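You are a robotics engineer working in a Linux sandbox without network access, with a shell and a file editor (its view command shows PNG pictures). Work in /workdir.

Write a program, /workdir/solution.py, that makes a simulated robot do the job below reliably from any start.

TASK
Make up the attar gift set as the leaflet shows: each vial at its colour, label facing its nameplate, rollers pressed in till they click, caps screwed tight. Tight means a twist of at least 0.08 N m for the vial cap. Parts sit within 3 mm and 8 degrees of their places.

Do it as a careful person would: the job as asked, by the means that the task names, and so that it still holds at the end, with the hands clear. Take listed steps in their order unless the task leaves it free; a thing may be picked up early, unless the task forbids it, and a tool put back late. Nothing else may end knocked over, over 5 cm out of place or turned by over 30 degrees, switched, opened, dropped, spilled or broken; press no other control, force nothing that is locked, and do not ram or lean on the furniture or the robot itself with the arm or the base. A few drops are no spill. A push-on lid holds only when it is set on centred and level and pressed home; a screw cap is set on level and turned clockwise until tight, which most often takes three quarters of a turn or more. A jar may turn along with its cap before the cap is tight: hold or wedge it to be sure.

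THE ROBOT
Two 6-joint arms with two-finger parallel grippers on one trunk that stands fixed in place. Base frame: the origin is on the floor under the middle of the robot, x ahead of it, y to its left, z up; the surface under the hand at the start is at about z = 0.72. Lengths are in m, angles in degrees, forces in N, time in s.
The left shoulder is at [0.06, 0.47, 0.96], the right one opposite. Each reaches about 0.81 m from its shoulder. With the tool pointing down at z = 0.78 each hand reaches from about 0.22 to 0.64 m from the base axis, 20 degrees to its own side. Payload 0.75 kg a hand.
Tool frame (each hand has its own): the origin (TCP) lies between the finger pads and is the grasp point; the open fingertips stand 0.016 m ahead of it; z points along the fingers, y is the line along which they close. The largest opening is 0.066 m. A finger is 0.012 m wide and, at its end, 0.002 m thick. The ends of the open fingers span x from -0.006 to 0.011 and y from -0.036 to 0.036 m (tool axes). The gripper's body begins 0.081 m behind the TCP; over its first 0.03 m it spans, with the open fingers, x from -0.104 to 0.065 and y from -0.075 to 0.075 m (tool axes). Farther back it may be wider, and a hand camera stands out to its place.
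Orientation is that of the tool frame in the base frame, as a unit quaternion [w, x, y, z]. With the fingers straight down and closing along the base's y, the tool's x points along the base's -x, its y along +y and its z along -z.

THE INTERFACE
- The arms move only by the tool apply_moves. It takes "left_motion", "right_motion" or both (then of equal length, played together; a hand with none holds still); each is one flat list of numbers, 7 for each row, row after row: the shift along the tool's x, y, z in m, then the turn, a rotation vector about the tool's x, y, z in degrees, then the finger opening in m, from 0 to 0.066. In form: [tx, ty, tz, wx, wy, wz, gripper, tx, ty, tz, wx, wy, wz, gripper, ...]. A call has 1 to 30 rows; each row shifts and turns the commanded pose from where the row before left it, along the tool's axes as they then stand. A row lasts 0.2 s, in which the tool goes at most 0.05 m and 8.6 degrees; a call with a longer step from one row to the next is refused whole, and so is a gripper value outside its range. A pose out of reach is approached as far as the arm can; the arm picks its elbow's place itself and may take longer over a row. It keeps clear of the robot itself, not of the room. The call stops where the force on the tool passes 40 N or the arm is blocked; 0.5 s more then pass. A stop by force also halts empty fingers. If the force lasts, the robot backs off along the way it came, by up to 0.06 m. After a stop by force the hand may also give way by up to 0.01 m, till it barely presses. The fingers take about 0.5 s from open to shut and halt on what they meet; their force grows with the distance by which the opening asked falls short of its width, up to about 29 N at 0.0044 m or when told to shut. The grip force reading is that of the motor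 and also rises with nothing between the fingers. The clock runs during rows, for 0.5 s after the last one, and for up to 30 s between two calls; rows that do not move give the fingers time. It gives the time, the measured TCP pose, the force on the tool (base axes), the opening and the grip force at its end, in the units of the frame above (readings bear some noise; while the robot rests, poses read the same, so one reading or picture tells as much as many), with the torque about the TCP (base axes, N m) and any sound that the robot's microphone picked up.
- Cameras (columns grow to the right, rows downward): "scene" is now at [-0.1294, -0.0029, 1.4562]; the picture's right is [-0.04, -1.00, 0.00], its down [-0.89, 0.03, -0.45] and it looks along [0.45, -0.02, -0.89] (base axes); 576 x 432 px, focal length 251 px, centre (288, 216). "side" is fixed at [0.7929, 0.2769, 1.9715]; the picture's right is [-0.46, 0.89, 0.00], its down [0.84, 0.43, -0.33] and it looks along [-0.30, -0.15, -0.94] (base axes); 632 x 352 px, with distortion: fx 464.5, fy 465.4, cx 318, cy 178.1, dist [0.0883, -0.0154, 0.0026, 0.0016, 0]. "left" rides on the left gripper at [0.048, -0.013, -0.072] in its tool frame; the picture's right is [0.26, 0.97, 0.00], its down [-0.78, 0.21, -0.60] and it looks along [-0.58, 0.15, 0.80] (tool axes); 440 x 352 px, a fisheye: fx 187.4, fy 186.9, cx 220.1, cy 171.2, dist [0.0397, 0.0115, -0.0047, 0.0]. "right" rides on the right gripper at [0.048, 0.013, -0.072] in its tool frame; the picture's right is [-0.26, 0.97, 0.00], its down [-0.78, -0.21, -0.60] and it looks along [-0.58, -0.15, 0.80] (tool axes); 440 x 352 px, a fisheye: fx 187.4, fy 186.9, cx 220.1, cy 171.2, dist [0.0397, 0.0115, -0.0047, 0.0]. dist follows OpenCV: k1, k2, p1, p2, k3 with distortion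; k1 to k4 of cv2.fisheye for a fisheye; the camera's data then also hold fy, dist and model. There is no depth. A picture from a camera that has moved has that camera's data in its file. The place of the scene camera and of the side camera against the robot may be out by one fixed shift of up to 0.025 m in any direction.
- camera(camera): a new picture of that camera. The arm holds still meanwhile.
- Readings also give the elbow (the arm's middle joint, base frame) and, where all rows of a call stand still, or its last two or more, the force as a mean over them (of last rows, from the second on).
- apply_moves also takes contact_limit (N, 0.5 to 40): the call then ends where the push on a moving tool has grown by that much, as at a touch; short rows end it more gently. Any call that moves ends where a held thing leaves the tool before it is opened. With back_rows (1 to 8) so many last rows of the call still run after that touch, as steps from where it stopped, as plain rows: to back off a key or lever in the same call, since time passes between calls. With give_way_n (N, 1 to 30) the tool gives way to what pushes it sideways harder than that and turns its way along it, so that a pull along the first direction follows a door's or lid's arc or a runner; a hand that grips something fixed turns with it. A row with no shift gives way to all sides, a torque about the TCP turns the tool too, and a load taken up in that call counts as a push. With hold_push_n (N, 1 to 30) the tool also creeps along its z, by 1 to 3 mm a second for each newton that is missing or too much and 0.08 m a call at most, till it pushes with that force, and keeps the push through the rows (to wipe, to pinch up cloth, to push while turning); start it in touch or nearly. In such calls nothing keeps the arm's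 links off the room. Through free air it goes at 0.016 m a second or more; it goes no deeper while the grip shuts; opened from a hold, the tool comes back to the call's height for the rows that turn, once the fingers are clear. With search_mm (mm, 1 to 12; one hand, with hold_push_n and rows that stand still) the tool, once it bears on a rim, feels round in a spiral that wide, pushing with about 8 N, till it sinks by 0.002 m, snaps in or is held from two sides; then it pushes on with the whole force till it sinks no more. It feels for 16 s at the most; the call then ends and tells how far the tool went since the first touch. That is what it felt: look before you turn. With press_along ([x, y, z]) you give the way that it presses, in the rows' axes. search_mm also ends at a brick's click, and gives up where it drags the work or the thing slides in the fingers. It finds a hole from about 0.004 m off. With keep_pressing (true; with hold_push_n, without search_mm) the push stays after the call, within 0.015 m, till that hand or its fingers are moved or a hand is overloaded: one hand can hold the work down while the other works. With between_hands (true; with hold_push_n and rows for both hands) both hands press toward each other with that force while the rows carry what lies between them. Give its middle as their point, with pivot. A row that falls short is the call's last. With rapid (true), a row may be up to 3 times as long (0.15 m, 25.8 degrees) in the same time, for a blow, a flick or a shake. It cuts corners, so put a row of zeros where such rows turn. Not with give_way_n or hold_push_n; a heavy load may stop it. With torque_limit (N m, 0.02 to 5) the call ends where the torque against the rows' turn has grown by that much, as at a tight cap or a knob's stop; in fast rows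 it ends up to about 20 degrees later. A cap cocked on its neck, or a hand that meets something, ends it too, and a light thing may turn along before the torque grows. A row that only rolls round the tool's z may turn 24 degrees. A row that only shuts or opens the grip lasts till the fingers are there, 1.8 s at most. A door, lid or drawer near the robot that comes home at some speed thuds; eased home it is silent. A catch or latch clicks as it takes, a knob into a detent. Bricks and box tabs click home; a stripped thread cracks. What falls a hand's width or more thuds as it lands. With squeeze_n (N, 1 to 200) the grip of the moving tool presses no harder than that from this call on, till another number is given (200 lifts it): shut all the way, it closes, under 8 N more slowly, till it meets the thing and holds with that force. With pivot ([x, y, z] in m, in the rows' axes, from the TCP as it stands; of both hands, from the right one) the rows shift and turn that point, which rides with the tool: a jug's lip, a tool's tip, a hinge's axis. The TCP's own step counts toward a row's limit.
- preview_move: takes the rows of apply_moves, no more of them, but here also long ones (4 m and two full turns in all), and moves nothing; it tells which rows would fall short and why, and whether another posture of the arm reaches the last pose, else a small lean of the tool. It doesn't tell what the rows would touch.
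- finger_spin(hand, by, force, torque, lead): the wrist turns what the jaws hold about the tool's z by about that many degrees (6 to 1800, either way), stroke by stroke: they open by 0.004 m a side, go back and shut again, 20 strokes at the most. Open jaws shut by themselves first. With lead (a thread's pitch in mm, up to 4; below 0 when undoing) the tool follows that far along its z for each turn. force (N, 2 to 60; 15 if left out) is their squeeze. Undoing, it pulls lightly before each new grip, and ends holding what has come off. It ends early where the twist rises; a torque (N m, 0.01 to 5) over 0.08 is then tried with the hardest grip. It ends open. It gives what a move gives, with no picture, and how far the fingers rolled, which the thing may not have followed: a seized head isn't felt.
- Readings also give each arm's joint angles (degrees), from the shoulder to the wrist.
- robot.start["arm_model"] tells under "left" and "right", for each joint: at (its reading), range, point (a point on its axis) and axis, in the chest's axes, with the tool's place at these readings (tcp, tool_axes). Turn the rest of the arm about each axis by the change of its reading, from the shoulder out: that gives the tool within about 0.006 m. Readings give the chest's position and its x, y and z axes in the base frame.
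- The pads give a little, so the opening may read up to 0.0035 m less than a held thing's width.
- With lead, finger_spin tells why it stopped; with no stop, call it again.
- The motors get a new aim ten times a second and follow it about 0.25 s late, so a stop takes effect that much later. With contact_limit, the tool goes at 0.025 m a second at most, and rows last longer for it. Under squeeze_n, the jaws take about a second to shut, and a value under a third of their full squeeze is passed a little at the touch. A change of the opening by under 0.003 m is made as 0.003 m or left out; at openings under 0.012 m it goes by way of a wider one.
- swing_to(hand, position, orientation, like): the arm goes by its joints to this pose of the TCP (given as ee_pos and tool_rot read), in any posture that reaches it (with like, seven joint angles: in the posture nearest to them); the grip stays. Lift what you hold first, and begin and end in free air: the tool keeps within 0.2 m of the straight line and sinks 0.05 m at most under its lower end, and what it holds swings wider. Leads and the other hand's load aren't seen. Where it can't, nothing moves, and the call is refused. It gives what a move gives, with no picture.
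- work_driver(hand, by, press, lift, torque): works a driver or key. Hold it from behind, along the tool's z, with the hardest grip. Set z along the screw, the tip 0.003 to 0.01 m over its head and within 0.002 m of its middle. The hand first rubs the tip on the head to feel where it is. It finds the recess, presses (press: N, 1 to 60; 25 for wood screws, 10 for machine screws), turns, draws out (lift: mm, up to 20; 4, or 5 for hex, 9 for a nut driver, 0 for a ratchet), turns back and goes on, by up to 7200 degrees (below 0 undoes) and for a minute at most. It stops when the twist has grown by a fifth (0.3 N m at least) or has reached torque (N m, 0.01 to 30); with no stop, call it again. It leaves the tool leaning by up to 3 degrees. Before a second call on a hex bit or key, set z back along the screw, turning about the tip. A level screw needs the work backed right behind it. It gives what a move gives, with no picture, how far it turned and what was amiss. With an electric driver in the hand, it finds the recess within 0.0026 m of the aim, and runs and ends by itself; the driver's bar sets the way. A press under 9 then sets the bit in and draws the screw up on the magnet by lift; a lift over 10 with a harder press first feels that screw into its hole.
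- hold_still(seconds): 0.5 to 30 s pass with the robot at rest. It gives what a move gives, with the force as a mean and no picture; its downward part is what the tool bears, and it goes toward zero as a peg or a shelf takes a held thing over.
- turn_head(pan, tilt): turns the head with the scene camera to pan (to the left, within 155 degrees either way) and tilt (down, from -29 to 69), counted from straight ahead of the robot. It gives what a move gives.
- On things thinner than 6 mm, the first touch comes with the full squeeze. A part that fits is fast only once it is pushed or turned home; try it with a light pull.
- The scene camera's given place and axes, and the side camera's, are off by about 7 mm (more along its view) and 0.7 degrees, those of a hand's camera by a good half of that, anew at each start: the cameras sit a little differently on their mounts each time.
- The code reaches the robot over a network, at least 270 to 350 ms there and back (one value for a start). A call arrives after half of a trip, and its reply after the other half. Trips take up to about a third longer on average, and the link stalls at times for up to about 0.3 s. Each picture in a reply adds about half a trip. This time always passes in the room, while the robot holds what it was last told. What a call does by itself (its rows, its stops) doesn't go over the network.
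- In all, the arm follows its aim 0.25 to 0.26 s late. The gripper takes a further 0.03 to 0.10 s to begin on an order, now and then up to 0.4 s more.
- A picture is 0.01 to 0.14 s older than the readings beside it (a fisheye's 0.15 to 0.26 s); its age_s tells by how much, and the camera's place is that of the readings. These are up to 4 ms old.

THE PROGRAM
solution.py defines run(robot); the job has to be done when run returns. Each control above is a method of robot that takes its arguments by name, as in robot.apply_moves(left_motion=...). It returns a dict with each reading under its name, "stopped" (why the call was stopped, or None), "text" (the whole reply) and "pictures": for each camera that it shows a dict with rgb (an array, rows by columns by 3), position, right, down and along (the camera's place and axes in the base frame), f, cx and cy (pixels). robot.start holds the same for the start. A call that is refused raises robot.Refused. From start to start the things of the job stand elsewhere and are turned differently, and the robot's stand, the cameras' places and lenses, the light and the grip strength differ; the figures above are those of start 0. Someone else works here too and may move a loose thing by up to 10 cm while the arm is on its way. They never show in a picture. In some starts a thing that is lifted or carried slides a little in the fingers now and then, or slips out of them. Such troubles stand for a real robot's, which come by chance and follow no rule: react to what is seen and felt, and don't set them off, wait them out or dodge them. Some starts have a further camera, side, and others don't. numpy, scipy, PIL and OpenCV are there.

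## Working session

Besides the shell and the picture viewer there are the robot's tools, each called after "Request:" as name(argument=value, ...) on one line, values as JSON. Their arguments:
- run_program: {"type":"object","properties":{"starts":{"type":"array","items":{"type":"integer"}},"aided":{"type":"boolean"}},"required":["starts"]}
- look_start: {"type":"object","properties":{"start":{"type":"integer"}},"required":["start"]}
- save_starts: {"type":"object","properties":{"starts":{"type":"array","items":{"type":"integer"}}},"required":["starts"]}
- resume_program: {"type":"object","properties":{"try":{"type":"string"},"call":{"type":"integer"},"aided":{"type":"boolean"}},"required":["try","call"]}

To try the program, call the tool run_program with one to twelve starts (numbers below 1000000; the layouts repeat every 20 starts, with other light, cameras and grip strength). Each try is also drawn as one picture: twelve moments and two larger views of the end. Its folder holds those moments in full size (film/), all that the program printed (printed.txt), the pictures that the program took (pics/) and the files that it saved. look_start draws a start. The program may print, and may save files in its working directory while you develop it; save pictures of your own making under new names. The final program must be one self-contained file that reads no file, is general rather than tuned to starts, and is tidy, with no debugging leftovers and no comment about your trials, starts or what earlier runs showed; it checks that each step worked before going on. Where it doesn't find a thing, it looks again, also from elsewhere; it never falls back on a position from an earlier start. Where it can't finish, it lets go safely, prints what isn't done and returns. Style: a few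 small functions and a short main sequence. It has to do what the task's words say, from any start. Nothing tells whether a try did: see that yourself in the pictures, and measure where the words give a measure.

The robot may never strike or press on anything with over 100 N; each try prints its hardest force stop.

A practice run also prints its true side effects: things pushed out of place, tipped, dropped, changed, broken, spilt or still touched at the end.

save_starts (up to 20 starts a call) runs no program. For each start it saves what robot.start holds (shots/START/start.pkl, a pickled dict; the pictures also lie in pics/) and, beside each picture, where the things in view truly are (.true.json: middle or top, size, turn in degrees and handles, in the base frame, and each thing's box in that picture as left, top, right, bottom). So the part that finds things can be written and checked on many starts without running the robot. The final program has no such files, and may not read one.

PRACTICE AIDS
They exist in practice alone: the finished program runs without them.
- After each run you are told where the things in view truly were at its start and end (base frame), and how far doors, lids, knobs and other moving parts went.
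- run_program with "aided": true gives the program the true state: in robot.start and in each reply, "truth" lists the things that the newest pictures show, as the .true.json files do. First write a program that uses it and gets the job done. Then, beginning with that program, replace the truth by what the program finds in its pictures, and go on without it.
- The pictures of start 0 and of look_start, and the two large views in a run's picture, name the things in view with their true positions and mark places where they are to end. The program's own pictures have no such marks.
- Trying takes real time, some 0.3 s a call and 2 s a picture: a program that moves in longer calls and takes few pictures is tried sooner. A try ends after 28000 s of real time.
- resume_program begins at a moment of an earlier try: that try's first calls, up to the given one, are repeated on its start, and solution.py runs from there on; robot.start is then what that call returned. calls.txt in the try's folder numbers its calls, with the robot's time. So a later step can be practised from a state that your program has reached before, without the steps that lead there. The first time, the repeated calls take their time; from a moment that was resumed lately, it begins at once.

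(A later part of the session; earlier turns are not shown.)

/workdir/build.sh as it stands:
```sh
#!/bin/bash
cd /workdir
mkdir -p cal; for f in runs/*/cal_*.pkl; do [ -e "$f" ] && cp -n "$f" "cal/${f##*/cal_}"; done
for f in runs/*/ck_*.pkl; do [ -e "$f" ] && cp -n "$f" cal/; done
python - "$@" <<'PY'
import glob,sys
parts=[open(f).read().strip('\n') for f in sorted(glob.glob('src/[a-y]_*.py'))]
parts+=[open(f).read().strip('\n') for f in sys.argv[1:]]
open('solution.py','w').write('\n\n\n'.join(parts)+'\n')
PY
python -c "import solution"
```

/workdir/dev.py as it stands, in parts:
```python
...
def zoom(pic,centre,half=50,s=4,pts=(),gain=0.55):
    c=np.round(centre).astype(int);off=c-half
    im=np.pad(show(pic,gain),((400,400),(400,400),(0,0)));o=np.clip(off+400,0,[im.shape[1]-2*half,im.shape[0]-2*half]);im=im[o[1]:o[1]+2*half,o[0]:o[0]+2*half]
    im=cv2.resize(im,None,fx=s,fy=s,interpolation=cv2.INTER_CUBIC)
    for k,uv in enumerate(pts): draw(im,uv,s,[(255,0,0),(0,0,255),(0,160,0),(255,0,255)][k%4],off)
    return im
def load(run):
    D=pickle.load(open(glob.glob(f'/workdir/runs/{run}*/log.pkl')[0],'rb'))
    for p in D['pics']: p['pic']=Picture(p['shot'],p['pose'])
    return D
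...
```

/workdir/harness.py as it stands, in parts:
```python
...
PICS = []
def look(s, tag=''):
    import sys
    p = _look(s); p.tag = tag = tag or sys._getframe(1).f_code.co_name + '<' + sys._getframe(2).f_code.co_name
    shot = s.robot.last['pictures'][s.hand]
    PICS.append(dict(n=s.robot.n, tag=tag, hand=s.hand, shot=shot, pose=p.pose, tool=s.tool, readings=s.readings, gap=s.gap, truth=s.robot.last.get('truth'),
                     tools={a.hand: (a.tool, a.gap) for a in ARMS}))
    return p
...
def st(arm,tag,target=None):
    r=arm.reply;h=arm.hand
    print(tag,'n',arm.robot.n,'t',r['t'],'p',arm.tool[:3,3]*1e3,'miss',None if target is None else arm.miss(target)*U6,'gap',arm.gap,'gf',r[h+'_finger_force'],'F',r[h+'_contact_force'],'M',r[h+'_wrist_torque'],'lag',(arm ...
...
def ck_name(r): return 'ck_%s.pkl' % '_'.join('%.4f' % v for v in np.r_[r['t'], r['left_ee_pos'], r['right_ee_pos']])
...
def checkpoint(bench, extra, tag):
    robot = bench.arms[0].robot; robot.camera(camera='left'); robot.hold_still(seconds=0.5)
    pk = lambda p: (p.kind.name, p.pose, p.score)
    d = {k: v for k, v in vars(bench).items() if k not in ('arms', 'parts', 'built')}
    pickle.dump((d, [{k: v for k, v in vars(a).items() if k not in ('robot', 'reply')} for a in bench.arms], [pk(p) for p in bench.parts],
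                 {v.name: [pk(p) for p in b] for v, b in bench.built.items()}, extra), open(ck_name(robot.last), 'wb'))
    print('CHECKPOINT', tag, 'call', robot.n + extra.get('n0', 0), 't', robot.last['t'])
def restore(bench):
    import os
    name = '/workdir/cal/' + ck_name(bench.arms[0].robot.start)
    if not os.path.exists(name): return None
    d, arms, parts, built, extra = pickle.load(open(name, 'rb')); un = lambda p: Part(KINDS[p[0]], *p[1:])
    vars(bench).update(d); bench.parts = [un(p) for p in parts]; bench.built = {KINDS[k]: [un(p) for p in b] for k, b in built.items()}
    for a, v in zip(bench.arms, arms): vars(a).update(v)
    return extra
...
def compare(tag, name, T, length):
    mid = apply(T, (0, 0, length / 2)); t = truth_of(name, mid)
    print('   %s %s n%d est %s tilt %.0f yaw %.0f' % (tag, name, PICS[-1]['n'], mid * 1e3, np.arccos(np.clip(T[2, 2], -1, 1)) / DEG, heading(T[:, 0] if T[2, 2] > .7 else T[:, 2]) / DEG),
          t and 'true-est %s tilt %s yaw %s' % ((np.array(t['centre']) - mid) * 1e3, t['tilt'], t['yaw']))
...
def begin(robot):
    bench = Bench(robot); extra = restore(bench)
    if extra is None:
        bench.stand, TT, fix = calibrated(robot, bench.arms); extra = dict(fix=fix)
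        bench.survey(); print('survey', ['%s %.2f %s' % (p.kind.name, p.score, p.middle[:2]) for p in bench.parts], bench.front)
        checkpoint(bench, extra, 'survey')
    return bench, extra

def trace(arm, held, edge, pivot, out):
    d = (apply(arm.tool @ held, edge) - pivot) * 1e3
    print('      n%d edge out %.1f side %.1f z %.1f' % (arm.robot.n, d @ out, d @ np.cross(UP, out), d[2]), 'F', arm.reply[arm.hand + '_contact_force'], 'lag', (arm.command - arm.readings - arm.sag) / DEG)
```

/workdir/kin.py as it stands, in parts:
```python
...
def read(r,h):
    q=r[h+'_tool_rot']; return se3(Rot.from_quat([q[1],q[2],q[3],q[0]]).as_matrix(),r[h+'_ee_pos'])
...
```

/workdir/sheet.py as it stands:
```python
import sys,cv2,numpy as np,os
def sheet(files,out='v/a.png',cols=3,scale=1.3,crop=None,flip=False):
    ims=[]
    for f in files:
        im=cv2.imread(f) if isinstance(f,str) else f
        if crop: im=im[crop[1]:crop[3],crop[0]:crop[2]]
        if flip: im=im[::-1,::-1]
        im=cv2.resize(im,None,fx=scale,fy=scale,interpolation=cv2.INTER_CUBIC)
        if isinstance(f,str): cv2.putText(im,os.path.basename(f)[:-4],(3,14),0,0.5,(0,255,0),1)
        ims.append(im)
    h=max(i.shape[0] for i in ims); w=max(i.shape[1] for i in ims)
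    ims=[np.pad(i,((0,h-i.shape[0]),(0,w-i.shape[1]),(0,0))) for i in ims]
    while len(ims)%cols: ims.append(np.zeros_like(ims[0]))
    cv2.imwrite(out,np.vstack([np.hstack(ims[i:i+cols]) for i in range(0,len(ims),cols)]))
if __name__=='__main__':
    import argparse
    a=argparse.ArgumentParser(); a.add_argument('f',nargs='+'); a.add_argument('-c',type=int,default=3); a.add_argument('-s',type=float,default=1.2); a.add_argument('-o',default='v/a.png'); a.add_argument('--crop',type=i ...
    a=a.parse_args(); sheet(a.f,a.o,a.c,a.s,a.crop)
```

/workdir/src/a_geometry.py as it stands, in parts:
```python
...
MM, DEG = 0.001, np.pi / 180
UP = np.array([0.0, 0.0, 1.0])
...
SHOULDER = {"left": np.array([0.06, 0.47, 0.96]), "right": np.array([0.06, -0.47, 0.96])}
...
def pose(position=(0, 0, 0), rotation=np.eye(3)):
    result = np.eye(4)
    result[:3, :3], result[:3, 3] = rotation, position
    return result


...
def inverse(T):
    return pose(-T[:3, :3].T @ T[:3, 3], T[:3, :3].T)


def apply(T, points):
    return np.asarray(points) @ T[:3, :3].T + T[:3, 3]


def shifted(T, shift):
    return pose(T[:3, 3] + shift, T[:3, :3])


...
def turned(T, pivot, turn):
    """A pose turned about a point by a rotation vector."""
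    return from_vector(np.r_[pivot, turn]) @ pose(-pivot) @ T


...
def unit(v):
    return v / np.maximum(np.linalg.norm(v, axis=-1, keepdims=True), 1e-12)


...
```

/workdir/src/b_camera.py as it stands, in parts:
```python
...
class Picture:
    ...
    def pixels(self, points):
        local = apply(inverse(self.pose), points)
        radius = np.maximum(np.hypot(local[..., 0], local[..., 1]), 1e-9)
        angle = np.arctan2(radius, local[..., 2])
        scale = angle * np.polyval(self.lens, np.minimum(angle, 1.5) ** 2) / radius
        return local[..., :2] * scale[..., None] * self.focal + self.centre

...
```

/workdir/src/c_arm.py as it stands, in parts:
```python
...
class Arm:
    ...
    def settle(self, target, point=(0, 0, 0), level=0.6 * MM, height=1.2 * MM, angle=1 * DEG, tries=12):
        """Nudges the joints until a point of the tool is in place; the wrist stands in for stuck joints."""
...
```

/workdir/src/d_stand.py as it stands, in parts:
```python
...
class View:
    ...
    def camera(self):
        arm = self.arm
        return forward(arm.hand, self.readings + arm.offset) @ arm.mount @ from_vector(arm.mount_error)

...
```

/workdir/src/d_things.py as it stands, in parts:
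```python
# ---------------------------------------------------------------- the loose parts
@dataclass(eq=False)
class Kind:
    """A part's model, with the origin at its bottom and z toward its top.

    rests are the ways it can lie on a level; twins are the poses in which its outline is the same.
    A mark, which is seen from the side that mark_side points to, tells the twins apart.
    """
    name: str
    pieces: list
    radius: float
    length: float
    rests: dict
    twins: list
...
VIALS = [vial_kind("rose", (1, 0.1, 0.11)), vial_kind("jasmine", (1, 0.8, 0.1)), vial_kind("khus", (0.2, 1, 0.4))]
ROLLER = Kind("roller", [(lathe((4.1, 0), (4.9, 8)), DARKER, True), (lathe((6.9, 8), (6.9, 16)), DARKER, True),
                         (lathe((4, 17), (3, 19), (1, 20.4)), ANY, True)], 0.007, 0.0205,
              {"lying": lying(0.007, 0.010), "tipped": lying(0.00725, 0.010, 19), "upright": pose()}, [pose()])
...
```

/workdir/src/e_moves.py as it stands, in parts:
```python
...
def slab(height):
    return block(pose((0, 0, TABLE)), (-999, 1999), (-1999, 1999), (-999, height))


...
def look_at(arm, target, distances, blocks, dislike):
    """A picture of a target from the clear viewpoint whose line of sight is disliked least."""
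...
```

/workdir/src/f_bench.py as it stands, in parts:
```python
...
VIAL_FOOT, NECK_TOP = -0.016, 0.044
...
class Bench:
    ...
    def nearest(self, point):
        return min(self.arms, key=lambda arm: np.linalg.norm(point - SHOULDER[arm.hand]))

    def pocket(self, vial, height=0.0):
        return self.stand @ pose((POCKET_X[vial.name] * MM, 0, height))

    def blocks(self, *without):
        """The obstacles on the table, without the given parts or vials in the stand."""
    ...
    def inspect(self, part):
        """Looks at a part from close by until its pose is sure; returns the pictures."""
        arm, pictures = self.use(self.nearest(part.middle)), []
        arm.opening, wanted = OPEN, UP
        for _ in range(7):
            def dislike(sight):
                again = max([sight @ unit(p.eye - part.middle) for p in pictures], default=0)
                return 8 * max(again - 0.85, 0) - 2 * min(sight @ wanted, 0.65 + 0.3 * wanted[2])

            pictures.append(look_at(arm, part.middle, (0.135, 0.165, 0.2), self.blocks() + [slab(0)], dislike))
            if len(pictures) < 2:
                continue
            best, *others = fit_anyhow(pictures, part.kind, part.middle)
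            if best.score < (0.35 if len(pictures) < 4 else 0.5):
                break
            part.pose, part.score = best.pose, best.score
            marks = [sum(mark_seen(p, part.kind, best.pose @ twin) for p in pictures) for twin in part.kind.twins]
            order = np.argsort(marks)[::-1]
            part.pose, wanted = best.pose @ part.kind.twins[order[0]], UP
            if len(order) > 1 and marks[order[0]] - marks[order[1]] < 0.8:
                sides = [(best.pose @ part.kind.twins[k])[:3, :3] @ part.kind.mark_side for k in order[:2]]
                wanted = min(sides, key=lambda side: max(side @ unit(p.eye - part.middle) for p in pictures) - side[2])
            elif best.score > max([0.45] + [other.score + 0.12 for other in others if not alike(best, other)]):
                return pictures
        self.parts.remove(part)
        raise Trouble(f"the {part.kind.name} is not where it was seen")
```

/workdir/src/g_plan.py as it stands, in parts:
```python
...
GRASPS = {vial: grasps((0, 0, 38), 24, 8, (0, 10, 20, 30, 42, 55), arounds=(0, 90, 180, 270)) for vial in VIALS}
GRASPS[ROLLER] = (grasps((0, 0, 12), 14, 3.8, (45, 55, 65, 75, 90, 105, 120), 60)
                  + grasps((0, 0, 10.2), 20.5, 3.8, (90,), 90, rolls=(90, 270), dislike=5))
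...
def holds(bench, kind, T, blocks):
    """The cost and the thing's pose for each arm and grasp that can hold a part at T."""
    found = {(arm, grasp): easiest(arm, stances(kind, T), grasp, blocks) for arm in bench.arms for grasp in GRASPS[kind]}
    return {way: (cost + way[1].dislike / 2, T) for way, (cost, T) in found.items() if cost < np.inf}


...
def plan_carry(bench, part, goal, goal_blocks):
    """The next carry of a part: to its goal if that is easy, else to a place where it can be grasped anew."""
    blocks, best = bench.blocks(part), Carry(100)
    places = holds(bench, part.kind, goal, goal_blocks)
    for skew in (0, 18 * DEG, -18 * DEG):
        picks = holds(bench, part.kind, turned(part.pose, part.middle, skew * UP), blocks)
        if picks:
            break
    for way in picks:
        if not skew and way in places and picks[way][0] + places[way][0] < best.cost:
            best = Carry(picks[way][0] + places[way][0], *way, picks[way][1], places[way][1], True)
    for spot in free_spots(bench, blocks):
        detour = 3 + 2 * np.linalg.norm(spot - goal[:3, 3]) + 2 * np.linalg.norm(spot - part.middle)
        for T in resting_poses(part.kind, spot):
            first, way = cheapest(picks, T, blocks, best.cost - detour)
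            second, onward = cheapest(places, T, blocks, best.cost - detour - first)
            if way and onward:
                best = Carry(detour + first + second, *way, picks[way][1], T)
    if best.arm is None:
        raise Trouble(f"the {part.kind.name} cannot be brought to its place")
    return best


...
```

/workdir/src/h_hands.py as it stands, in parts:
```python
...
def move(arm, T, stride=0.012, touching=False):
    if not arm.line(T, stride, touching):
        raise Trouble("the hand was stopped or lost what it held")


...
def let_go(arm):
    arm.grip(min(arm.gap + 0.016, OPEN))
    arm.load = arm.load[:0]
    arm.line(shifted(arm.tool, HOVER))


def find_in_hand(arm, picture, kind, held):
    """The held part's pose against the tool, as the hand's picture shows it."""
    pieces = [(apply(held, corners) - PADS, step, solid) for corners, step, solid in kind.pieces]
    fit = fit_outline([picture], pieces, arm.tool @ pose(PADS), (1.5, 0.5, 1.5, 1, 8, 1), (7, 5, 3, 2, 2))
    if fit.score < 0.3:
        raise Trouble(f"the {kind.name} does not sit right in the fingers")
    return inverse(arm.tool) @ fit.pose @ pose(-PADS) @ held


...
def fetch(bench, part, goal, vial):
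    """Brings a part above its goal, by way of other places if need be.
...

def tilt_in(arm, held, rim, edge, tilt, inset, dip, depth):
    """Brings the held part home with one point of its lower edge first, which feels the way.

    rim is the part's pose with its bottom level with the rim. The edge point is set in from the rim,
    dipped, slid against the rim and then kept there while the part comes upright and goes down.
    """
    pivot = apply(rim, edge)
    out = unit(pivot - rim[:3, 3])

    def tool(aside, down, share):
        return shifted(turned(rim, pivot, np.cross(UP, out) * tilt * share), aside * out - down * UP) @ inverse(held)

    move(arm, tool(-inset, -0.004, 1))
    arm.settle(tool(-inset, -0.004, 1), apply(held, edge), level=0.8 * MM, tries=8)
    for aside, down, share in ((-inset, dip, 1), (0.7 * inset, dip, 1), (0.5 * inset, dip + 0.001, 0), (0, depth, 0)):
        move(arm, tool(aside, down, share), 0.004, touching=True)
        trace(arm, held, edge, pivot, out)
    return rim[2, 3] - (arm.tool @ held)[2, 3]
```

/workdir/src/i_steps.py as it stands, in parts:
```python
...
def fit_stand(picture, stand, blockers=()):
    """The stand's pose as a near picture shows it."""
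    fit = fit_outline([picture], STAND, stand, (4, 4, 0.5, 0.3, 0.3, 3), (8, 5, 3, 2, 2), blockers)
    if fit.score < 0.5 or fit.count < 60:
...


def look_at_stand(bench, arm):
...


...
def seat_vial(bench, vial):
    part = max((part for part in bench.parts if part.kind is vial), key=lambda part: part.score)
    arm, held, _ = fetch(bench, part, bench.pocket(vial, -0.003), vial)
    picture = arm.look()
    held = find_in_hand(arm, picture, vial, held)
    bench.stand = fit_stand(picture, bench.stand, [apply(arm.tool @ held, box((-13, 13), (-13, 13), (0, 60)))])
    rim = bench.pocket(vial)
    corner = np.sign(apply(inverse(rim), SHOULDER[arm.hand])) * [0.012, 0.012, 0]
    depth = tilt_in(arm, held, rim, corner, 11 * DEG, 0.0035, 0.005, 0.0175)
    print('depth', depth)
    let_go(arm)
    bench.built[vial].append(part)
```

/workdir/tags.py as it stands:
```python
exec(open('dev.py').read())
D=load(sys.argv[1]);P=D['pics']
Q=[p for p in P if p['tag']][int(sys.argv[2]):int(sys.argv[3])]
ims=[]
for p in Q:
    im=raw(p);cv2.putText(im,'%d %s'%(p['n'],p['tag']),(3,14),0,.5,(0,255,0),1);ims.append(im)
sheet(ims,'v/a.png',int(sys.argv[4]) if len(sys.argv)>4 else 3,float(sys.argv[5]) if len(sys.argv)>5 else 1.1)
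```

```bash
cd /workdir && for s in 3 9; do grep 'edge out\|^depth\|seated\|held\|fit stand\|PLAN' runs/011_start$s/out.txt | cut -c1-150 | sed -n "$([ $s = 3 ] && echo 5,15 || echo 15,25)p"; echo; done; grep -h 'held' runs/011_start*/out.txt | sed 's/.*true-est//' | tr '\n' ';'; grep -h 'CHECKPOINT' runs/011_start*/out.txt | tr '\n' ';'
```

```text
PLAN rose right final pitch 0 cost 0.0  [ 0.43 -0.09  0.72] [ 0.29 -0.09  0.74] cam z 0.00 -0.00
   held rose n69 est [432.41 -89.84 796.39] tilt 0 yaw -83 true-est [3.59 3.84 0.61] tilt 0 yaw -83.0
   held rose n71 est [291.26 -86.79 799.33] tilt 7 yaw 33 true-est [ 3.74  1.79 -3.33] tilt 1 yaw 31.0
   fit stand n71 est [340.46 -58.85 732.  ] tilt 0 yaw 32 true-est [3.54 2.85 0.  ] tilt 0 yaw 31.0
      n74 edge out -5.4 side 0.1 z 0.4 F [-3.2, -3.2, 14.8] lag [-0.25  1.67  0.34  0.3  -0.45 -0.41]
      n75 edge out -1.8 side -0.4 z 0.6 F [3.7, 7.2, -1.2] lag [-0.4  -0.28  0.4   0.31 -0.08 -0.35]
      n76 edge out -1.8 side -1.1 z 0.1 F [-3.4, -5.7, 11.9] lag [-0.17  1.75 -0.24 -0.09  0.09 -0.09]
      n77 edge out -8.5 side -7.0 z -11.5 F [-4.1, -0.2, 11.8] lag [-1.2   1.48  0.29 -0.29 -0.35  0.14]
depth 0.011246048321486457
   seated rose n80 est [293.1  -88.73 758.  ] tilt 0 yaw 32 true-est [-1.1  12.73 -1.  ] tilt 70 yaw 32.0
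PLAN jasmine right final pitch 10 cost 0.1  [ 0.49 -0.11  0.72] [ 0.34 -0.06  0.74] cam z -0.17 -0.17

PLAN jasmine right final pitch 0 cost 0.0  [ 0.51 -0.17  0.72] [ 0.35 -0.03  0.74] cam z 0.00 -0.00
   held jasmine n105 est [ 503.95 -174.76  788.49] tilt 1 yaw -44 true-est [3.05 1.76 0.51] tilt 1 yaw -44.0
   held jasmine n107 est [353.11 -32.01 797.34] tilt 1 yaw -42 true-est [ 0.89  2.01 -1.34] tilt 1 yaw -42.0
   fit stand n107 est [352.79 -30.22 732.  ] tilt 0 yaw -41 true-est [2.21 2.22 0.  ] tilt 0 yaw -41.0
      n111 edge out -5.7 side 1.4 z -1.7 F [-0.3, 0.7, 2.1] lag [ 0.09  1.03  0.46  0.28 -0.11 -0.41]
      n112 edge out -0.9 side 0.2 z -2.9 F [6.1, 7.3, -2.5] lag [-0.4  -0.5   0.21  0.07  0.34 -0.37]
      n113 edge out -2.2 side 0.6 z 0.7 F [-5.3, -7.8, 4.8] lag [-0.16  1.42 -0.14  0.14  0.21 -0.26]
      n114 edge out -8.9 side 5.7 z 0.1 F [-5.6, -7.4, 17.7] lag [-0.24  2.32  0.47  0.07 -0.41 -0.04]
depth -0.0006198132880396168
   seated jasmine n117 est [352.79 -30.22 758.  ] tilt 0 yaw -41 true-est [ 5.21 11.22 16.  ] tilt 0 yaw -41.0
PLAN khus right final pitch 0 cost 0.0  [ 0.31 -0.16  0.72] [ 0.39 -0.07  0.74] cam z 0.00 -0.00

 [-0.04  0.65  1.77] tilt 0 yaw 92.0; [-0.11 -0.23  1.37] tilt 2 yaw -179.0; [ 0.09 -0.13  3.25] tilt 0 yaw 29.0; [-0.32  0.34  2.43] tilt 3 yaw -179.0; [ 0.62 -0.03  1.89] tilt 0 yaw -87.0; [-0.38 -0.48  1.75] tilt 1 yaw -179.0; [3.59 3.84 0.61] tilt 0 yaw -83.0; [ 3.74  1.79 -3.33] tilt 1 yaw 31.0; [3.09 3.92 1.02] tilt 0 yaw 64.0; [ 5.69  5.07 -2.59] tilt 1 yaw 34.0; [2.48 3.77 0.49] tilt 0 yaw -26.0; [4.12 3.91 1.49] tilt 1 yaw 33.0; [-2.22  3.74 -0.58] tilt 0 yaw -46.0; [-5.41  1.21 -1.11] tilt 1 yaw -12.0; [-2.39  3.35 -0.18] tilt 1 yaw 28.0; [-6.12  0.73  2.19] tilt 1 yaw -10.0; [-4.06  1.06  0.46] tilt 0 yaw -129.0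; [-5.02  3.03 -0.51] tilt 1 yaw -11.0; [2.19 2.98 0.43] tilt 0 yaw 141.0; [ 1.73  2.23 -0.18] tilt 0 yaw -41.0; [3.05 1.76 0.51] tilt 1 yaw -44.0; [ 0.89  2.01 -1.34] tilt 1 yaw -42.0; [ 2.82  1.52 -0.77] tilt 0 yaw -23.0; [2.38 2.13 0.58] tilt 0 yaw -41.0;CHECKPOINT survey call 29 t 53.2;CHECKPOINT stand call 51 t 91.4;CHECKPOINT vials call 133 t 250.4;CHECKPOINT survey call 29 t 55.2;CHECKPOINT stand call 50 t 97.9;CHECKPOINT vials call 144 t 266.0;CHECKPOINT survey call 29 t 55.8;CHECKPOINT stand call 53 t 96.1;CHECKPOINT vials call 146 t 279.7;CHECKPOINT survey call 29 t 56.4;CHECKPOINT stand call 51 t 95.7;CHECKPOINT vials call 147 t 278.6;
```

```bash
cd /workdir && python - <<'EOF'
s=open('src/h_hands.py').read()
a=s.index('def tilt_in')
s=s[:a]+'''def tilt_in(arm, held, rim, edge, way):
    """Brings the held part home with one point of its lower edge first; returns how deep it got.

    rim is the part's pose with its bottom level with the rim. The edge point is set off from the rim,
    dipped, slid against the rim and led down along it; then the part comes upright.
    """
    pivot, tip = apply(rim, edge), apply(held, edge)
    out = unit(pivot - rim[:3, 3])
    tilted = turned(rim, pivot, np.cross(UP, out) * way.tilt) @ inverse(held)

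    def depth():
        return pivot[2] - apply(arm.tool, tip)[2]

    def go(T, aside, down):
        there = apply(arm.tool, tip) + aside * out - down * UP
        move(arm, shifted(T, there - apply(T, tip)), 0.004, touching=True)
        trace(arm, held, edge, pivot, out)

    start = shifted(tilted, 0.003 * UP - way.inset * out)
    move(arm, start)
    arm.settle(start, tip, level=0.7 * MM, tries=10)
    trace(arm, held, edge, pivot, out)
    go(tilted, 0, way.dip - depth())
    for _ in range(3):
        go(tilted, way.slide, 0.001)
        go(tilted, 0.1 * way.slide, way.caught + 0.003 - depth())
        if depth() > way.caught:
            go(rim @ inverse(held), -0.1 * way.slide, way.home - depth())
            break
    return rim[2, 3] - (arm.tool @ held)[2, 3]
'''
s=s.replace('''def tilt_in(arm''','''@dataclass
class Way:
    """The measures of an insertion: the tilt, the lengths of the strokes and the depths to reach."""
    tilt: float
    inset: float
    dip: float
    slide: float
    caught: float
    home: float


def tilt_in(arm''')
s=s.replace('''def find_in_hand(arm, picture, kind, held):''','''def find_in_hand(arm, picture, kind, held, reaches=(6, 4, 3, 2, 2)):''')
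s=s.replace("(1.5, 0.5, 1.5, 1, 8, 1), (7, 5, 3, 2, 2))","(0.5, 0.3, 0.15, 0.7, 3, 0.7), reaches)")
open('src/h_hands.py','w').write(s)
s=open('src/i_steps.py').read()
s=s.replace("held = find_in_hand(arm, picture, vial, held)","find_in_hand(arm, picture, vial, held, (2, 2))")
s=s.replace("tilt_in(arm, held, rim, corner, 11 * DEG, 0.0035, 0.005, 0.0175)","tilt_in(arm, held, rim, corner, Way(11 * DEG, 0.003, 0.0045, 0.007, 0.008, 0.0175))")
open('src/i_steps.py','w').write(s)
EOF
cat > exp.py <<'EOF'
def main(robot):
    bench, extra = begin(robot)
    for k,vial in enumerate(VIALS):
        parts=sorted((p for p in bench.parts if p.kind is ROLLER), key=lambda p:-p.score)
        try:
            look_at_stand(bench, bench.nearest(parts[0].middle))
            arm=bench.nearest(parts[0].middle)
            for w in range(2):
                look_at(arm, bench.pocket(vial,.04)[:3,3], (.11,.135,.165), bench.blocks()+[slab(0)], lambda s: abs(s[2]-(1,.75)[w])*5)
                PICS[-1]['tag']='neck %d'%k;PICS[-1]['stand']=bench.stand
            arm, held, end = fetch(bench, parts[0], bench.pocket(vial, NECK_TOP-.004), vial)
            picture = arm.look('hover')
            find_in_hand(arm, picture, ROLLER, held, (2, 2))
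            bench.stand = fit_stand(picture, bench.stand)
            compare('vial',vial.name,bench.pocket(vial,VIAL_FOOT),.06)
            rim = pose(bench.pocket(vial, NECK_TOP)[:3,3], end[:3,:3])
            out=unit((SHOULDER[arm.hand]-rim[:3,3])*[1,1,0]) @ rim[:3,:3]
            T=shifted(rim,.002*UP)@inverse(held);move(arm,T);arm.settle(T,held[:3,3],level=.5*MM);st(arm,'   above',T)
            arm.look('above');compare('above','roller',arm.tool@held,.0205)
            checkpoint(bench,dict(extra,held=held,rim=rim,hand=arm.hand,k=k),'above %d'%k)
            move(arm,shifted(rim,-.005*UP)@inverse(held),.004,True);trace(arm,held,0*out,rim[:3,3],rim[:3,:3]@out)
            arm.look('in');compare('in','roller',arm.tool@held,.0205)
            let_go(arm);arm.look('released');compare('released','roller',rim,.0205);compare('vial',vial.name,bench.pocket(vial,VIAL_FOOT),.06)
            bench.built[vial].append(parts[0])
        except Trouble as e: print('TROUBLE', e); break
    checkpoint(bench, extra, 'rollers')
EOF
./build.sh harness.py exp.py
```

```text
(no output)
```

Request:
resume_program(try="011_start0", call=133, aided=true)

```text
start 0: the program ran to its end; ended at 436 s after 90 calls; force stops 0; side effects: attar rose roller is still touched; picture: runs/012_start0/film.png
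truly, at the start (base frame, m): attar gift stand middle [0.485, 0.003, 0.732], turned 151.0 degrees; rose attar vial middle [0.527, -0.17, 0.75], turned 91.0 degrees; jasmine attar vial middle [0.567, -0.124, 0.75], turned 30.0 degrees; khus attar vial middle [0.291, -0.124, 0.75], turned -87.0 degrees; roller plug middle [0.428, 0.218, 0.727], turned -162.0 degrees; vial cap middle [0.281, 0.079, 0.731], turned 138.0 degrees; roller plug middle [0.479, 0.336, 0.727], turned -47.0 degrees; vial cap middle [0.38, 0.214, 0.731], turned 80.0 degrees; roller plug middle [0.3, 0.26, 0.727], turned -111.0 degrees; vial cap middle [0.446, 0.422, 0.731], turned -178.0 degrees; leaflet middle [0.751, 0.118, 0.853], turned -94.0 degrees
truly, at the end (base frame, m): attar gift stand middle [0.339, -0.05, 0.732], turned -179.0 degrees; rose attar vial middle [0.395, -0.048, 0.758], turned -178.0 degrees; jasmine attar vial middle [0.339, -0.05, 0.758], turned -179.0 degrees; khus attar vial middle [0.283, -0.051, 0.758], turned -178.0 degrees; roller plug middle [0.392, -0.044, 0.809], turned -178.0 degrees; vial cap middle [0.281, 0.079, 0.731], turned 138.0 degrees; roller plug middle [0.479, 0.336, 0.727], turned -47.0 degrees; vial cap middle [0.38, 0.214, 0.731], turned 80.0 degrees; roller plug middle [0.3, 0.26, 0.727], turned -111.0 degrees; vial cap middle [0.446, 0.422, 0.731], turned -178.0 degrees; new dial middle [0.49, -0.49, 0.727], turned -90.0 degrees; knurled dome nut middle [0.42, -0.74, 0.784], turned -90.0 degrees; minute hand middle [0.44, -0.74, 0.774], turned -90.0 degrees; hour hand middle [0.432, -0.74, 0.765], turned -90.0 degrees; knurled ring nut middle [0.42, -0.74, 0.757], turned -90.0 degrees; stained dial middle [0.42, -0.74, 0.757], turned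 -90.0 degrees
t 90 yaw 20 true-est [2.77 0.07 0.25] tilt 90 yaw -30.0
   fit find_in_hand score 0.32 count 11 [ 0.49 -0.31  0.03  0.09  0.94  0.01]
Traceback (most recent call last):
  File "solution.py", line 1338, in run
    try: main(Spy(robot))
         ~~~~^^^^^^^^^^^^
  File "solution.py", line 1450, in main
    find_in_hand(arm, picture, ROLLER, held, (2, 2))
    ~~~~~~~~~~~~^^^^^^^^^^^^^^^^^^^^^^^^^^^^^^^^^^^^
  File "solution.py", line 1407, in g
    r = f(*a, **k); after(r, *a, **k); return r
                    ~~~~~^^^^^^^^^^^^
TypeError: <lambda>() takes 5 positional arguments but 6 were given
```

```bash
cd /workdir && sed -i 's/lambda r, arm, pic, kind, held: (print(.   in hand change., to_vector(pose(-PADS) @ r @ inverse(held) @ pose(PADS)) \* U6), compare/lambda r, arm, pic, kind, held, *a: (compare/' harness.py && grep -c 'held, \*a' harness.py; cut -c1-170 runs/012_start0/out.txt | head -24; python tags.py 012_start0 1 13 4 0.9
```

```text
1
[1.21 1.27 0.74 1.42 1.4  2.25 1.77 1.28 1.89 1.71 3.63  inf 1.03 0.73 1.47 0.74 1.1  2.42]
stand [ 338.25  -49.72  744.     -0.     -0.   -178.41] calls 43
[ 0.75 -0.25  0.06 -1.75  0.83 -0.17] [-1.99  2.95 -2.    0.46  0.04  0.05]
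[-0.52 -0.32  0.39  1.44 -0.35 -2.56] [ 0.93  1.54 -0.41  0.08  0.28 -0.01]
survey ['cap 0.92 [0.38 0.22]', 'cap 0.90 [0.44 0.42]', 'cap 0.81 [0.28 0.08]', 'roller 0.77 [0.43 0.22]', 'roller 0.62 [0.3  0.26]', 'roller 0.60 [0.67 0.25]', 'roller 0
CHECKPOINT survey call 70 t 399.7
   fit fit_stand score 0.72 count 288 [ 0.42  0.34 -0.39 -0.13 -0.23  0.22]
   stand change [0.42 0.34 0.   0.   0.   0.22]
   fit stand n73 est [337.84 -50.07 732.  ] tilt 0 yaw -178 true-est [1.16 0.07 0.  ] tilt 0 yaw -179.0
   inspected(2, 0.76) roller n81 est [426.1  217.22 726.97] tilt 90 yaw 21 true-est [1.9  0.78 0.03] tilt 90 yaw -162.0
PLAN roller left final pitch 55 cost 0.4  [0.42 0.21 0.73] [ 0.39 -0.05  0.78] cam z 0.57 -0.82
   fit fit_resting score 0.81 count 30 [-0.64  0.21 -0.01  0.   -0.   -1.46]
   took n 86 t 427.7 p [436.38 221.43 736.14] miss [-0.75 -0.39 -0.62  0.3   0.01 -0.18] gap 0.013 gf 25.9 F [-0.4, 1.1, 4.3] M [0.1, 0.07, -0.08] lag [-0.44  0.76  1.07 
   fit find_in_hand score 0.84 count 16 [-0.08  0.06 -0.   -0.06 -0.26  0.05]
   in hand change [-0.08  0.06 -0.   -0.06 -0.26  0.05]
   held roller n88 est [425.23 216.93 771.75] tilt 90 yaw 20 true-est [2.77 0.07 0.25] tilt 90 yaw -30.0
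   fit find_in_hand score 0.32 count 11 [ 0.49 -0.31  0.03  0.09  0.94  0.01]
Traceback (most recent call last):
  File "solution.py", line 1338, in run
    try: main(Spy(robot))
         ~~~~^^^^^^^^^^^^
  File "solution.py", line 1450, in main
    find_in_hand(arm, picture, ROLLER, held, (2, 2))
    ~~~~~~~~~~~~^^^^^^^^^^^^^^^^^^^^^^^^^^^^^^^^^^^^
```

View /workdir/v/a.png

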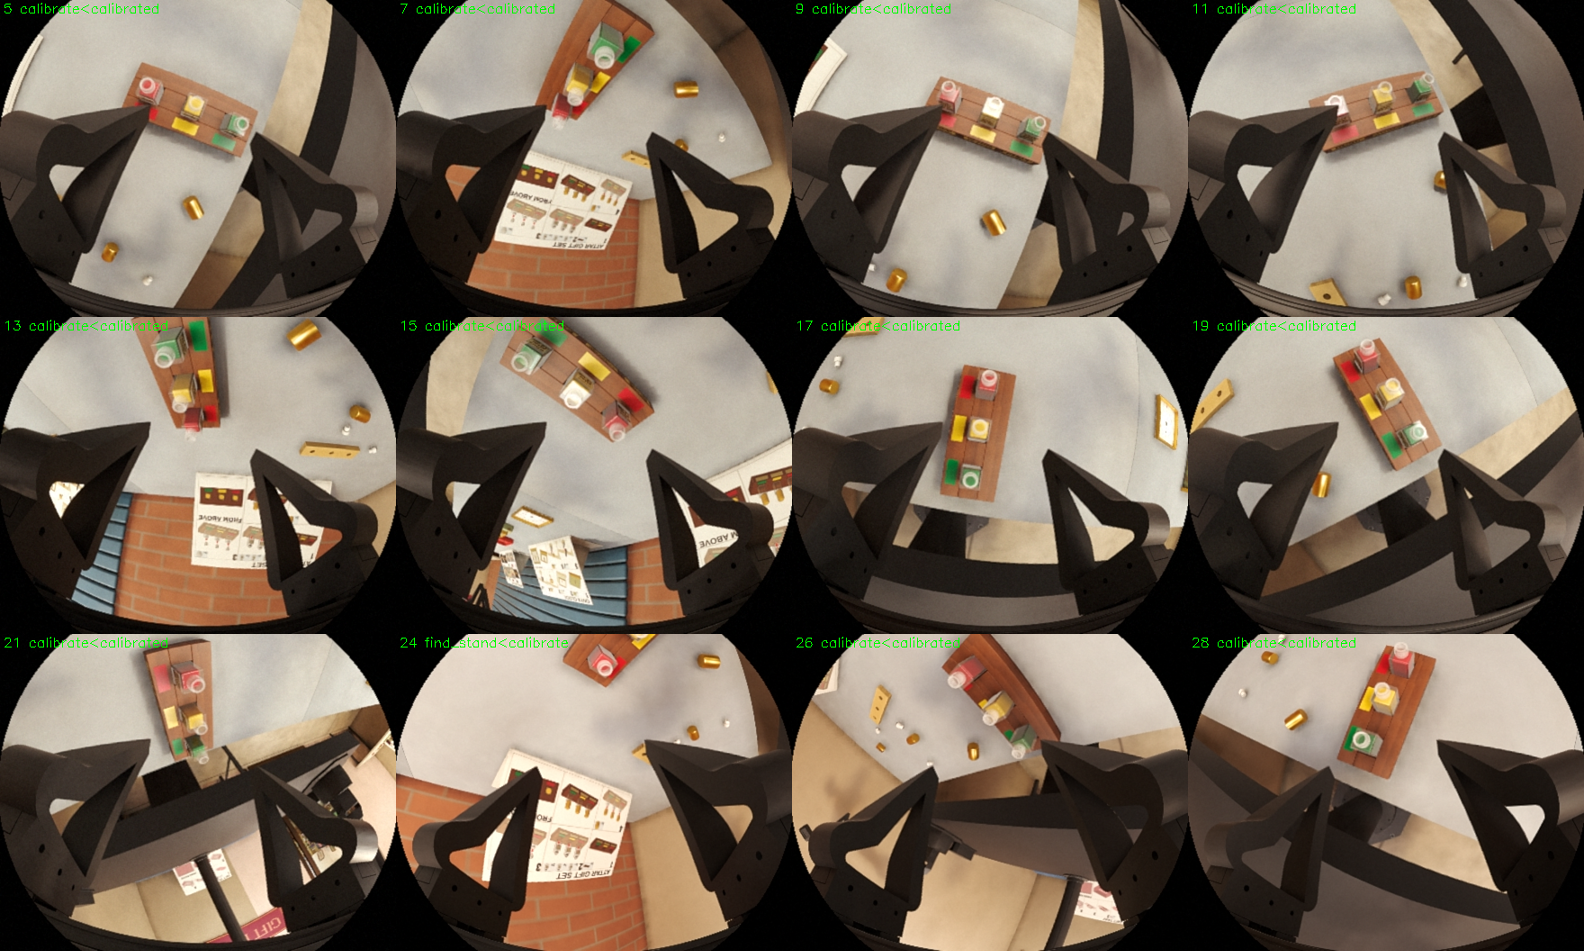

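```bash
cd /workdir && python - <<'EOF'
s=open('harness.py').read()
s=s.replace('''    name = '/workdir/cal/' + ck_name(bench.arms[0].robot.start)
    if not os.path.exists(name): return None
''','''    import glob
    r = bench.arms[0].robot.start; key = lambda n: np.array([float(v) for v in n.split('ck_')[1][:-4].split('_')])
    if r['t'] < 1: return None
    gap, name = min((np.linalg.norm((key(n) - key(ck_name(r))) * [1e-4, 1, 1, 1, 1, 1, 1]), n) for n in glob.glob('/workdir/cal/ck_*'))
    print('restore', gap, name, r['t'])
''')
s=s.replace("robot.camera(camera='left'); robot.hold_still(seconds=0.5)","robot.hold_still(seconds=0.5)")
s=s.replace('''    if extra is None:
        bench.stand, TT''','''    if extra is not None: extra['n0'] = extra.get('n', 0)
    if extra is None:
        bench.stand, TT''')
s=s.replace("    pk = lambda p:","    extra = dict(extra, n=robot.n + extra.get('n0', 0))\n    pk = lambda p:")
open('harness.py','w').write(s)
EOF
rm -f runs/012_start0/ck_* runs/012_start0/cal_*; ./build.sh harness.py exp.py; ls cal | grep -c ck_
```

```text
24
```

Request:
resume_program(try="011_start0", call=133, aided=true)

```text
start 0: the program ran to its end; ended at 293 s after 22 calls; force stops 0; side effects: attar rose roller is still touched; picture: runs/013_start0/film.png
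truly, at the start (base frame, m): attar gift stand middle [0.485, 0.003, 0.732], turned 151.0 degrees; rose attar vial middle [0.527, -0.17, 0.75], turned 91.0 degrees; jasmine attar vial middle [0.567, -0.124, 0.75], turned 30.0 degrees; khus attar vial middle [0.291, -0.124, 0.75], turned -87.0 degrees; roller plug middle [0.428, 0.218, 0.727], turned -162.0 degrees; vial cap middle [0.281, 0.079, 0.731], turned 138.0 degrees; roller plug middle [0.479, 0.336, 0.727], turned -47.0 degrees; vial cap middle [0.38, 0.214, 0.731], turned 80.0 degrees; roller plug middle [0.3, 0.26, 0.727], turned -111.0 degrees; vial cap middle [0.446, 0.422, 0.731], turned -178.0 degrees; leaflet middle [0.751, 0.118, 0.853], turned -94.0 degrees
truly, at the end (base frame, m): attar gift stand middle [0.339, -0.05, 0.732], turned -179.0 degrees; rose attar vial middle [0.395, -0.048, 0.758], turned -178.0 degrees; jasmine attar vial middle [0.339, -0.05, 0.758], turned -179.0 degrees; khus attar vial middle [0.283, -0.051, 0.758], turned -178.0 degrees; roller plug middle [0.395, -0.047, 0.815], turned 54.0 degrees; vial cap middle [0.281, 0.079, 0.731], turned 138.0 degrees; roller plug middle [0.479, 0.336, 0.727], turned -47.0 degrees; vial cap middle [0.38, 0.214, 0.731], turned 80.0 degrees; roller plug middle [0.3, 0.26, 0.727], turned -111.0 degrees; vial cap middle [0.446, 0.422, 0.731], turned -178.0 degrees; new dial middle [0.49, -0.49, 0.727], turned -90.0 degrees; knurled dome nut middle [0.42, -0.74, 0.784], turned -90.0 degrees; minute hand middle [0.44, -0.74, 0.774], turned -90.0 degrees; hour hand middle [0.432, -0.74, 0.765], turned -90.0 degrees; knurled ring nut middle [0.42, -0.74, 0.757], turned -90.0 degrees; stained dial middle [0.42, -0.74, 0.757], turned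 -90.0 degrees
    0.    2.95]
   took n 17 t 282.8 p [433.75 219.78 738.7 ] miss [-0.   -0.25  0.44 -0.01  0.06  0.47] gap 0.0131 gf 25.1 F [-1.9, 0.8, 3.0] M [0.09, 0.04, -0.03] lag [-0.26  0.22  0.54 -0.17 -0.49 -0.06] sag [-0.14 -0.57  0.52 -0.19 -0.29  0.31]
   fit find_in_hand score 0.65 count 20 [ 0.73 -0.21  0.04  0.08  1.42 -0.08]
   held roller n19 est [425.45 217.69 771.24] tilt 72 yaw 17 true-est [ 1.55  0.31 -0.24] tilt 90 yaw 109.0
   fit find_in_hand score 0.14 count 3 [ 0.47 -0.18  0.04  0.05  0.28 -0.04]
TROUBLE the roller does not sit right in the fingers
CHECKPOINT rollers call 22 t 292.7
```

```bash
cd /workdir && cut -c1-170 runs/013_start0/out.txt | head -12; cat > t23.py <<'EOF'
exec(open('dev.py').read())
D=load(sys.argv[1]);ims=[]
for p in [p for p in D['pics'] if any(k in p['tag'] for k in sys.argv[2].split(','))][:int(sys.argv[3])]:
    pic=p['pic'];c=pic.pixels(apply(p['tool'],(.002,0,.025)))
    if 'neck' in p['tag']: c=pic.pixels(apply(p['stand'],((-56+56*int(p['tag'][-1]))*MM,0,.04)))
    if 'inspect' in p['tag'] or 'pick_up' in p['tag']:
        t=min([t for t in p['truth'] if 'plug' in t['name'] or 'cap' in t['name']],key=lambda t:np.linalg.norm(np.cross(unit(t['centre']-pic.eye),p['tool'][:3,2])));c=pic.pixels(np.array(t['centre']))
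    im=zoom(pic,c,45,3,gain=.45);cv2.putText(im,'%d %s'%(p['n'],p['tag']),(3,14),0,.5,(0,255,0),1);ims.append(im)
sheet(ims,'v/a.png',int(sys.argv[4]) if len(sys.argv)>4 else 4,1)
EOF
python t23.py 013_start0 neck,inspect,pick_up,fetch,hover 8
```

```text
restore 0.0003162277660168514 /workdir/cal/ck_250.4000_0.4003_0.4708_0.9797_0.2835_-0.0494_0.8187.pkl 250.4
   fit fit_stand score 0.73 count 291 [-1.41  0.64 -0.68  0.02 -0.04  0.3 ]
   stand change [-1.41  0.64  0.    0.    0.    0.3 ]
   fit stand n3 est [338.4  -50.58 732.  ] tilt 0 yaw -178 true-est [0.6  0.58 0.  ] tilt 0 yaw -179.0
   inspected(2, 0.74) roller n11 est [426.98 216.66 727.54] tilt 71 yaw 14 true-est [ 1.02  1.34 -0.54] tilt 90 yaw -162.0
PLAN roller left final pitch 55 cost 0.3  [0.42 0.21 0.72] [ 0.39 -0.05  0.78] cam z 0.28 -0.82
   fit fit_resting score 0.86 count 30 [-0.31  0.65 -0.   -0.    0.    2.95]
   took n 17 t 282.8 p [433.75 219.78 738.7 ] miss [-0.   -0.25  0.44 -0.01  0.06  0.47] gap 0.0131 gf 25.1 F [-1.9, 0.8, 3.0] M [0.09, 0.04, -0.03] lag [-0.26  0.22  0.5
   fit find_in_hand score 0.65 count 20 [ 0.73 -0.21  0.04  0.08  1.42 -0.08]
   held roller n19 est [425.45 217.69 771.24] tilt 72 yaw 17 true-est [ 1.55  0.31 -0.24] tilt 90 yaw 109.0
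   fit find_in_hand score 0.14 count 3 [ 0.47 -0.18  0.04  0.05  0.28 -0.04]
TROUBLE the roller does not sit right in the fingers
```

View /workdir/v/a.png

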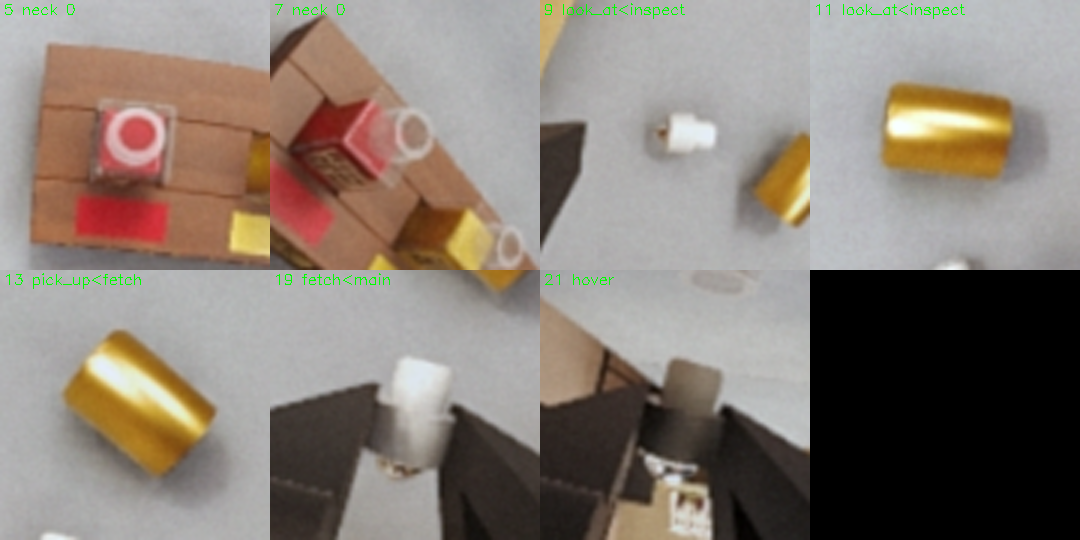

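```bash
cd /workdir && python - <<'EOF'
s=open('src/g_plan.py').read()
s=s.replace('''    places = holds(bench, part.kind, goal, goal_blocks)
''','''    places = {way: hold for way, hold in holds(bench, part.kind, goal, goal_blocks).items()
              if part.kind in VIALS or way[1].pose[2, 0] > -0.01}
''')
s=s.replace("(45, 55, 65, 75, 90, 105, 120), 60)","(45, 55, 65, 75, 90, 105, 120), 65)")
open('src/g_plan.py','w').write(s)
s=open('src/f_bench.py').read()
s=s.replace('''            elif best.score > max(''','''            elif part.kind is ROLLER and max(abs(unit(p.eye - part.middle) @ best.pose[:3, 1]) for p in pictures) < 0.5 and len(pictures) < 5:
                wanted = best.pose[:3, 1] * np.sign(best.pose[:3, 1] @ (SHOULDER[arm.hand] - part.middle))
            elif best.score > max(''')
open('src/f_bench.py','w').write(s)
s=open('src/h_hands.py').read()
s=s.replace("(0.5, 0.3, 0.15, 0.7, 3, 0.7), reaches)","(0.5, 0.3, 0.15, 0.7, 6, 0.7), reaches)")
s=s.replace("    if fit.score < 0.3:\n","    if fit.score < 0.0:\n")
open('src/h_hands.py','w').write(s)
EOF
./build.sh harness.py exp.py
```

```text
(no output)
```

Request:
resume_program(try="011_start0", call=133, aided=true)

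```text
start 0: the program ran to its end; ended at 354 s after 57 calls; force stops 0; side effects: attar khus roller is still touched; picture: runs/014_start0/film.png
truly, at the start (base frame, m): attar gift stand middle [0.485, 0.003, 0.732], turned 151.0 degrees; rose attar vial middle [0.527, -0.17, 0.75], turned 91.0 degrees; jasmine attar vial middle [0.567, -0.124, 0.75], turned 30.0 degrees; khus attar vial middle [0.291, -0.124, 0.75], turned -87.0 degrees; roller plug middle [0.428, 0.218, 0.727], turned -162.0 degrees; vial cap middle [0.281, 0.079, 0.731], turned 138.0 degrees; roller plug middle [0.479, 0.336, 0.727], turned -47.0 degrees; vial cap middle [0.38, 0.214, 0.731], turned 80.0 degrees; roller plug middle [0.3, 0.26, 0.727], turned -111.0 degrees; vial cap middle [0.446, 0.422, 0.731], turned -178.0 degrees; leaflet middle [0.751, 0.118, 0.853], turned -94.0 degrees
truly, at the end (base frame, m): attar gift stand middle [0.339, -0.05, 0.732], turned -179.0 degrees; rose attar vial middle [0.395, -0.048, 0.758], turned -178.0 degrees; jasmine attar vial middle [0.339, -0.05, 0.758], turned -179.0 degrees; khus attar vial middle [0.283, -0.051, 0.758], turned -178.0 degrees; roller plug middle [0.395, -0.049, 0.792], turned 60.0 degrees; vial cap middle [0.281, 0.079, 0.731], turned 138.0 degrees; roller plug middle [0.479, 0.336, 0.727], turned -47.0 degrees; vial cap middle [0.38, 0.214, 0.731], turned 80.0 degrees; roller plug middle [0.337, -0.047, 0.81], turned 79.0 degrees; vial cap middle [0.446, 0.422, 0.731], turned -178.0 degrees; new dial middle [0.49, -0.49, 0.727], turned -90.0 degrees; knurled dome nut middle [0.42, -0.74, 0.784], turned -90.0 degrees; minute hand middle [0.44, -0.74, 0.774], turned -90.0 degrees; hour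 hand middle [0.432, -0.74, 0.765], turned -90.0 degrees; knurled ring nut middle [0.42, -0.74, 0.757], turned -90.0 degrees; stained dial middle [0.42, -0.74, 0.757], turned -90.0 degrees
ag [-0.28  0.66 -0.19 -0.31  0.06  0.16] sag [ 0.14 -0.24 -0.18 -0.31  0.25 -0.01]
   fit find_in_hand score 0.56 count 10 [-0.19  0.08 -0.01 -0.05  0.18 -0.08]
   held roller n54 est [304.42 256.67 775.29] tilt 90 yaw 68 true-est [1.58 0.33 0.71] tilt 90 yaw -12.0
   fit find_in_hand score 0.23 count 8 [-0.23 -0.25 -0.02  0.07 -6.48  0.01]
   held roller n56 est [336.83 -47.75 809.48] tilt 7 yaw -104 true-est [0.17 0.75 0.52] tilt 1 yaw 79.0
   fit fit_stand score 0.45 count 93 [ 0.68 -0.43 -0.39  0.08 -0.07 -0.21]
TROUBLE the stand is not where it was seen
CHECKPOINT rollers call 57 t 354.1
```

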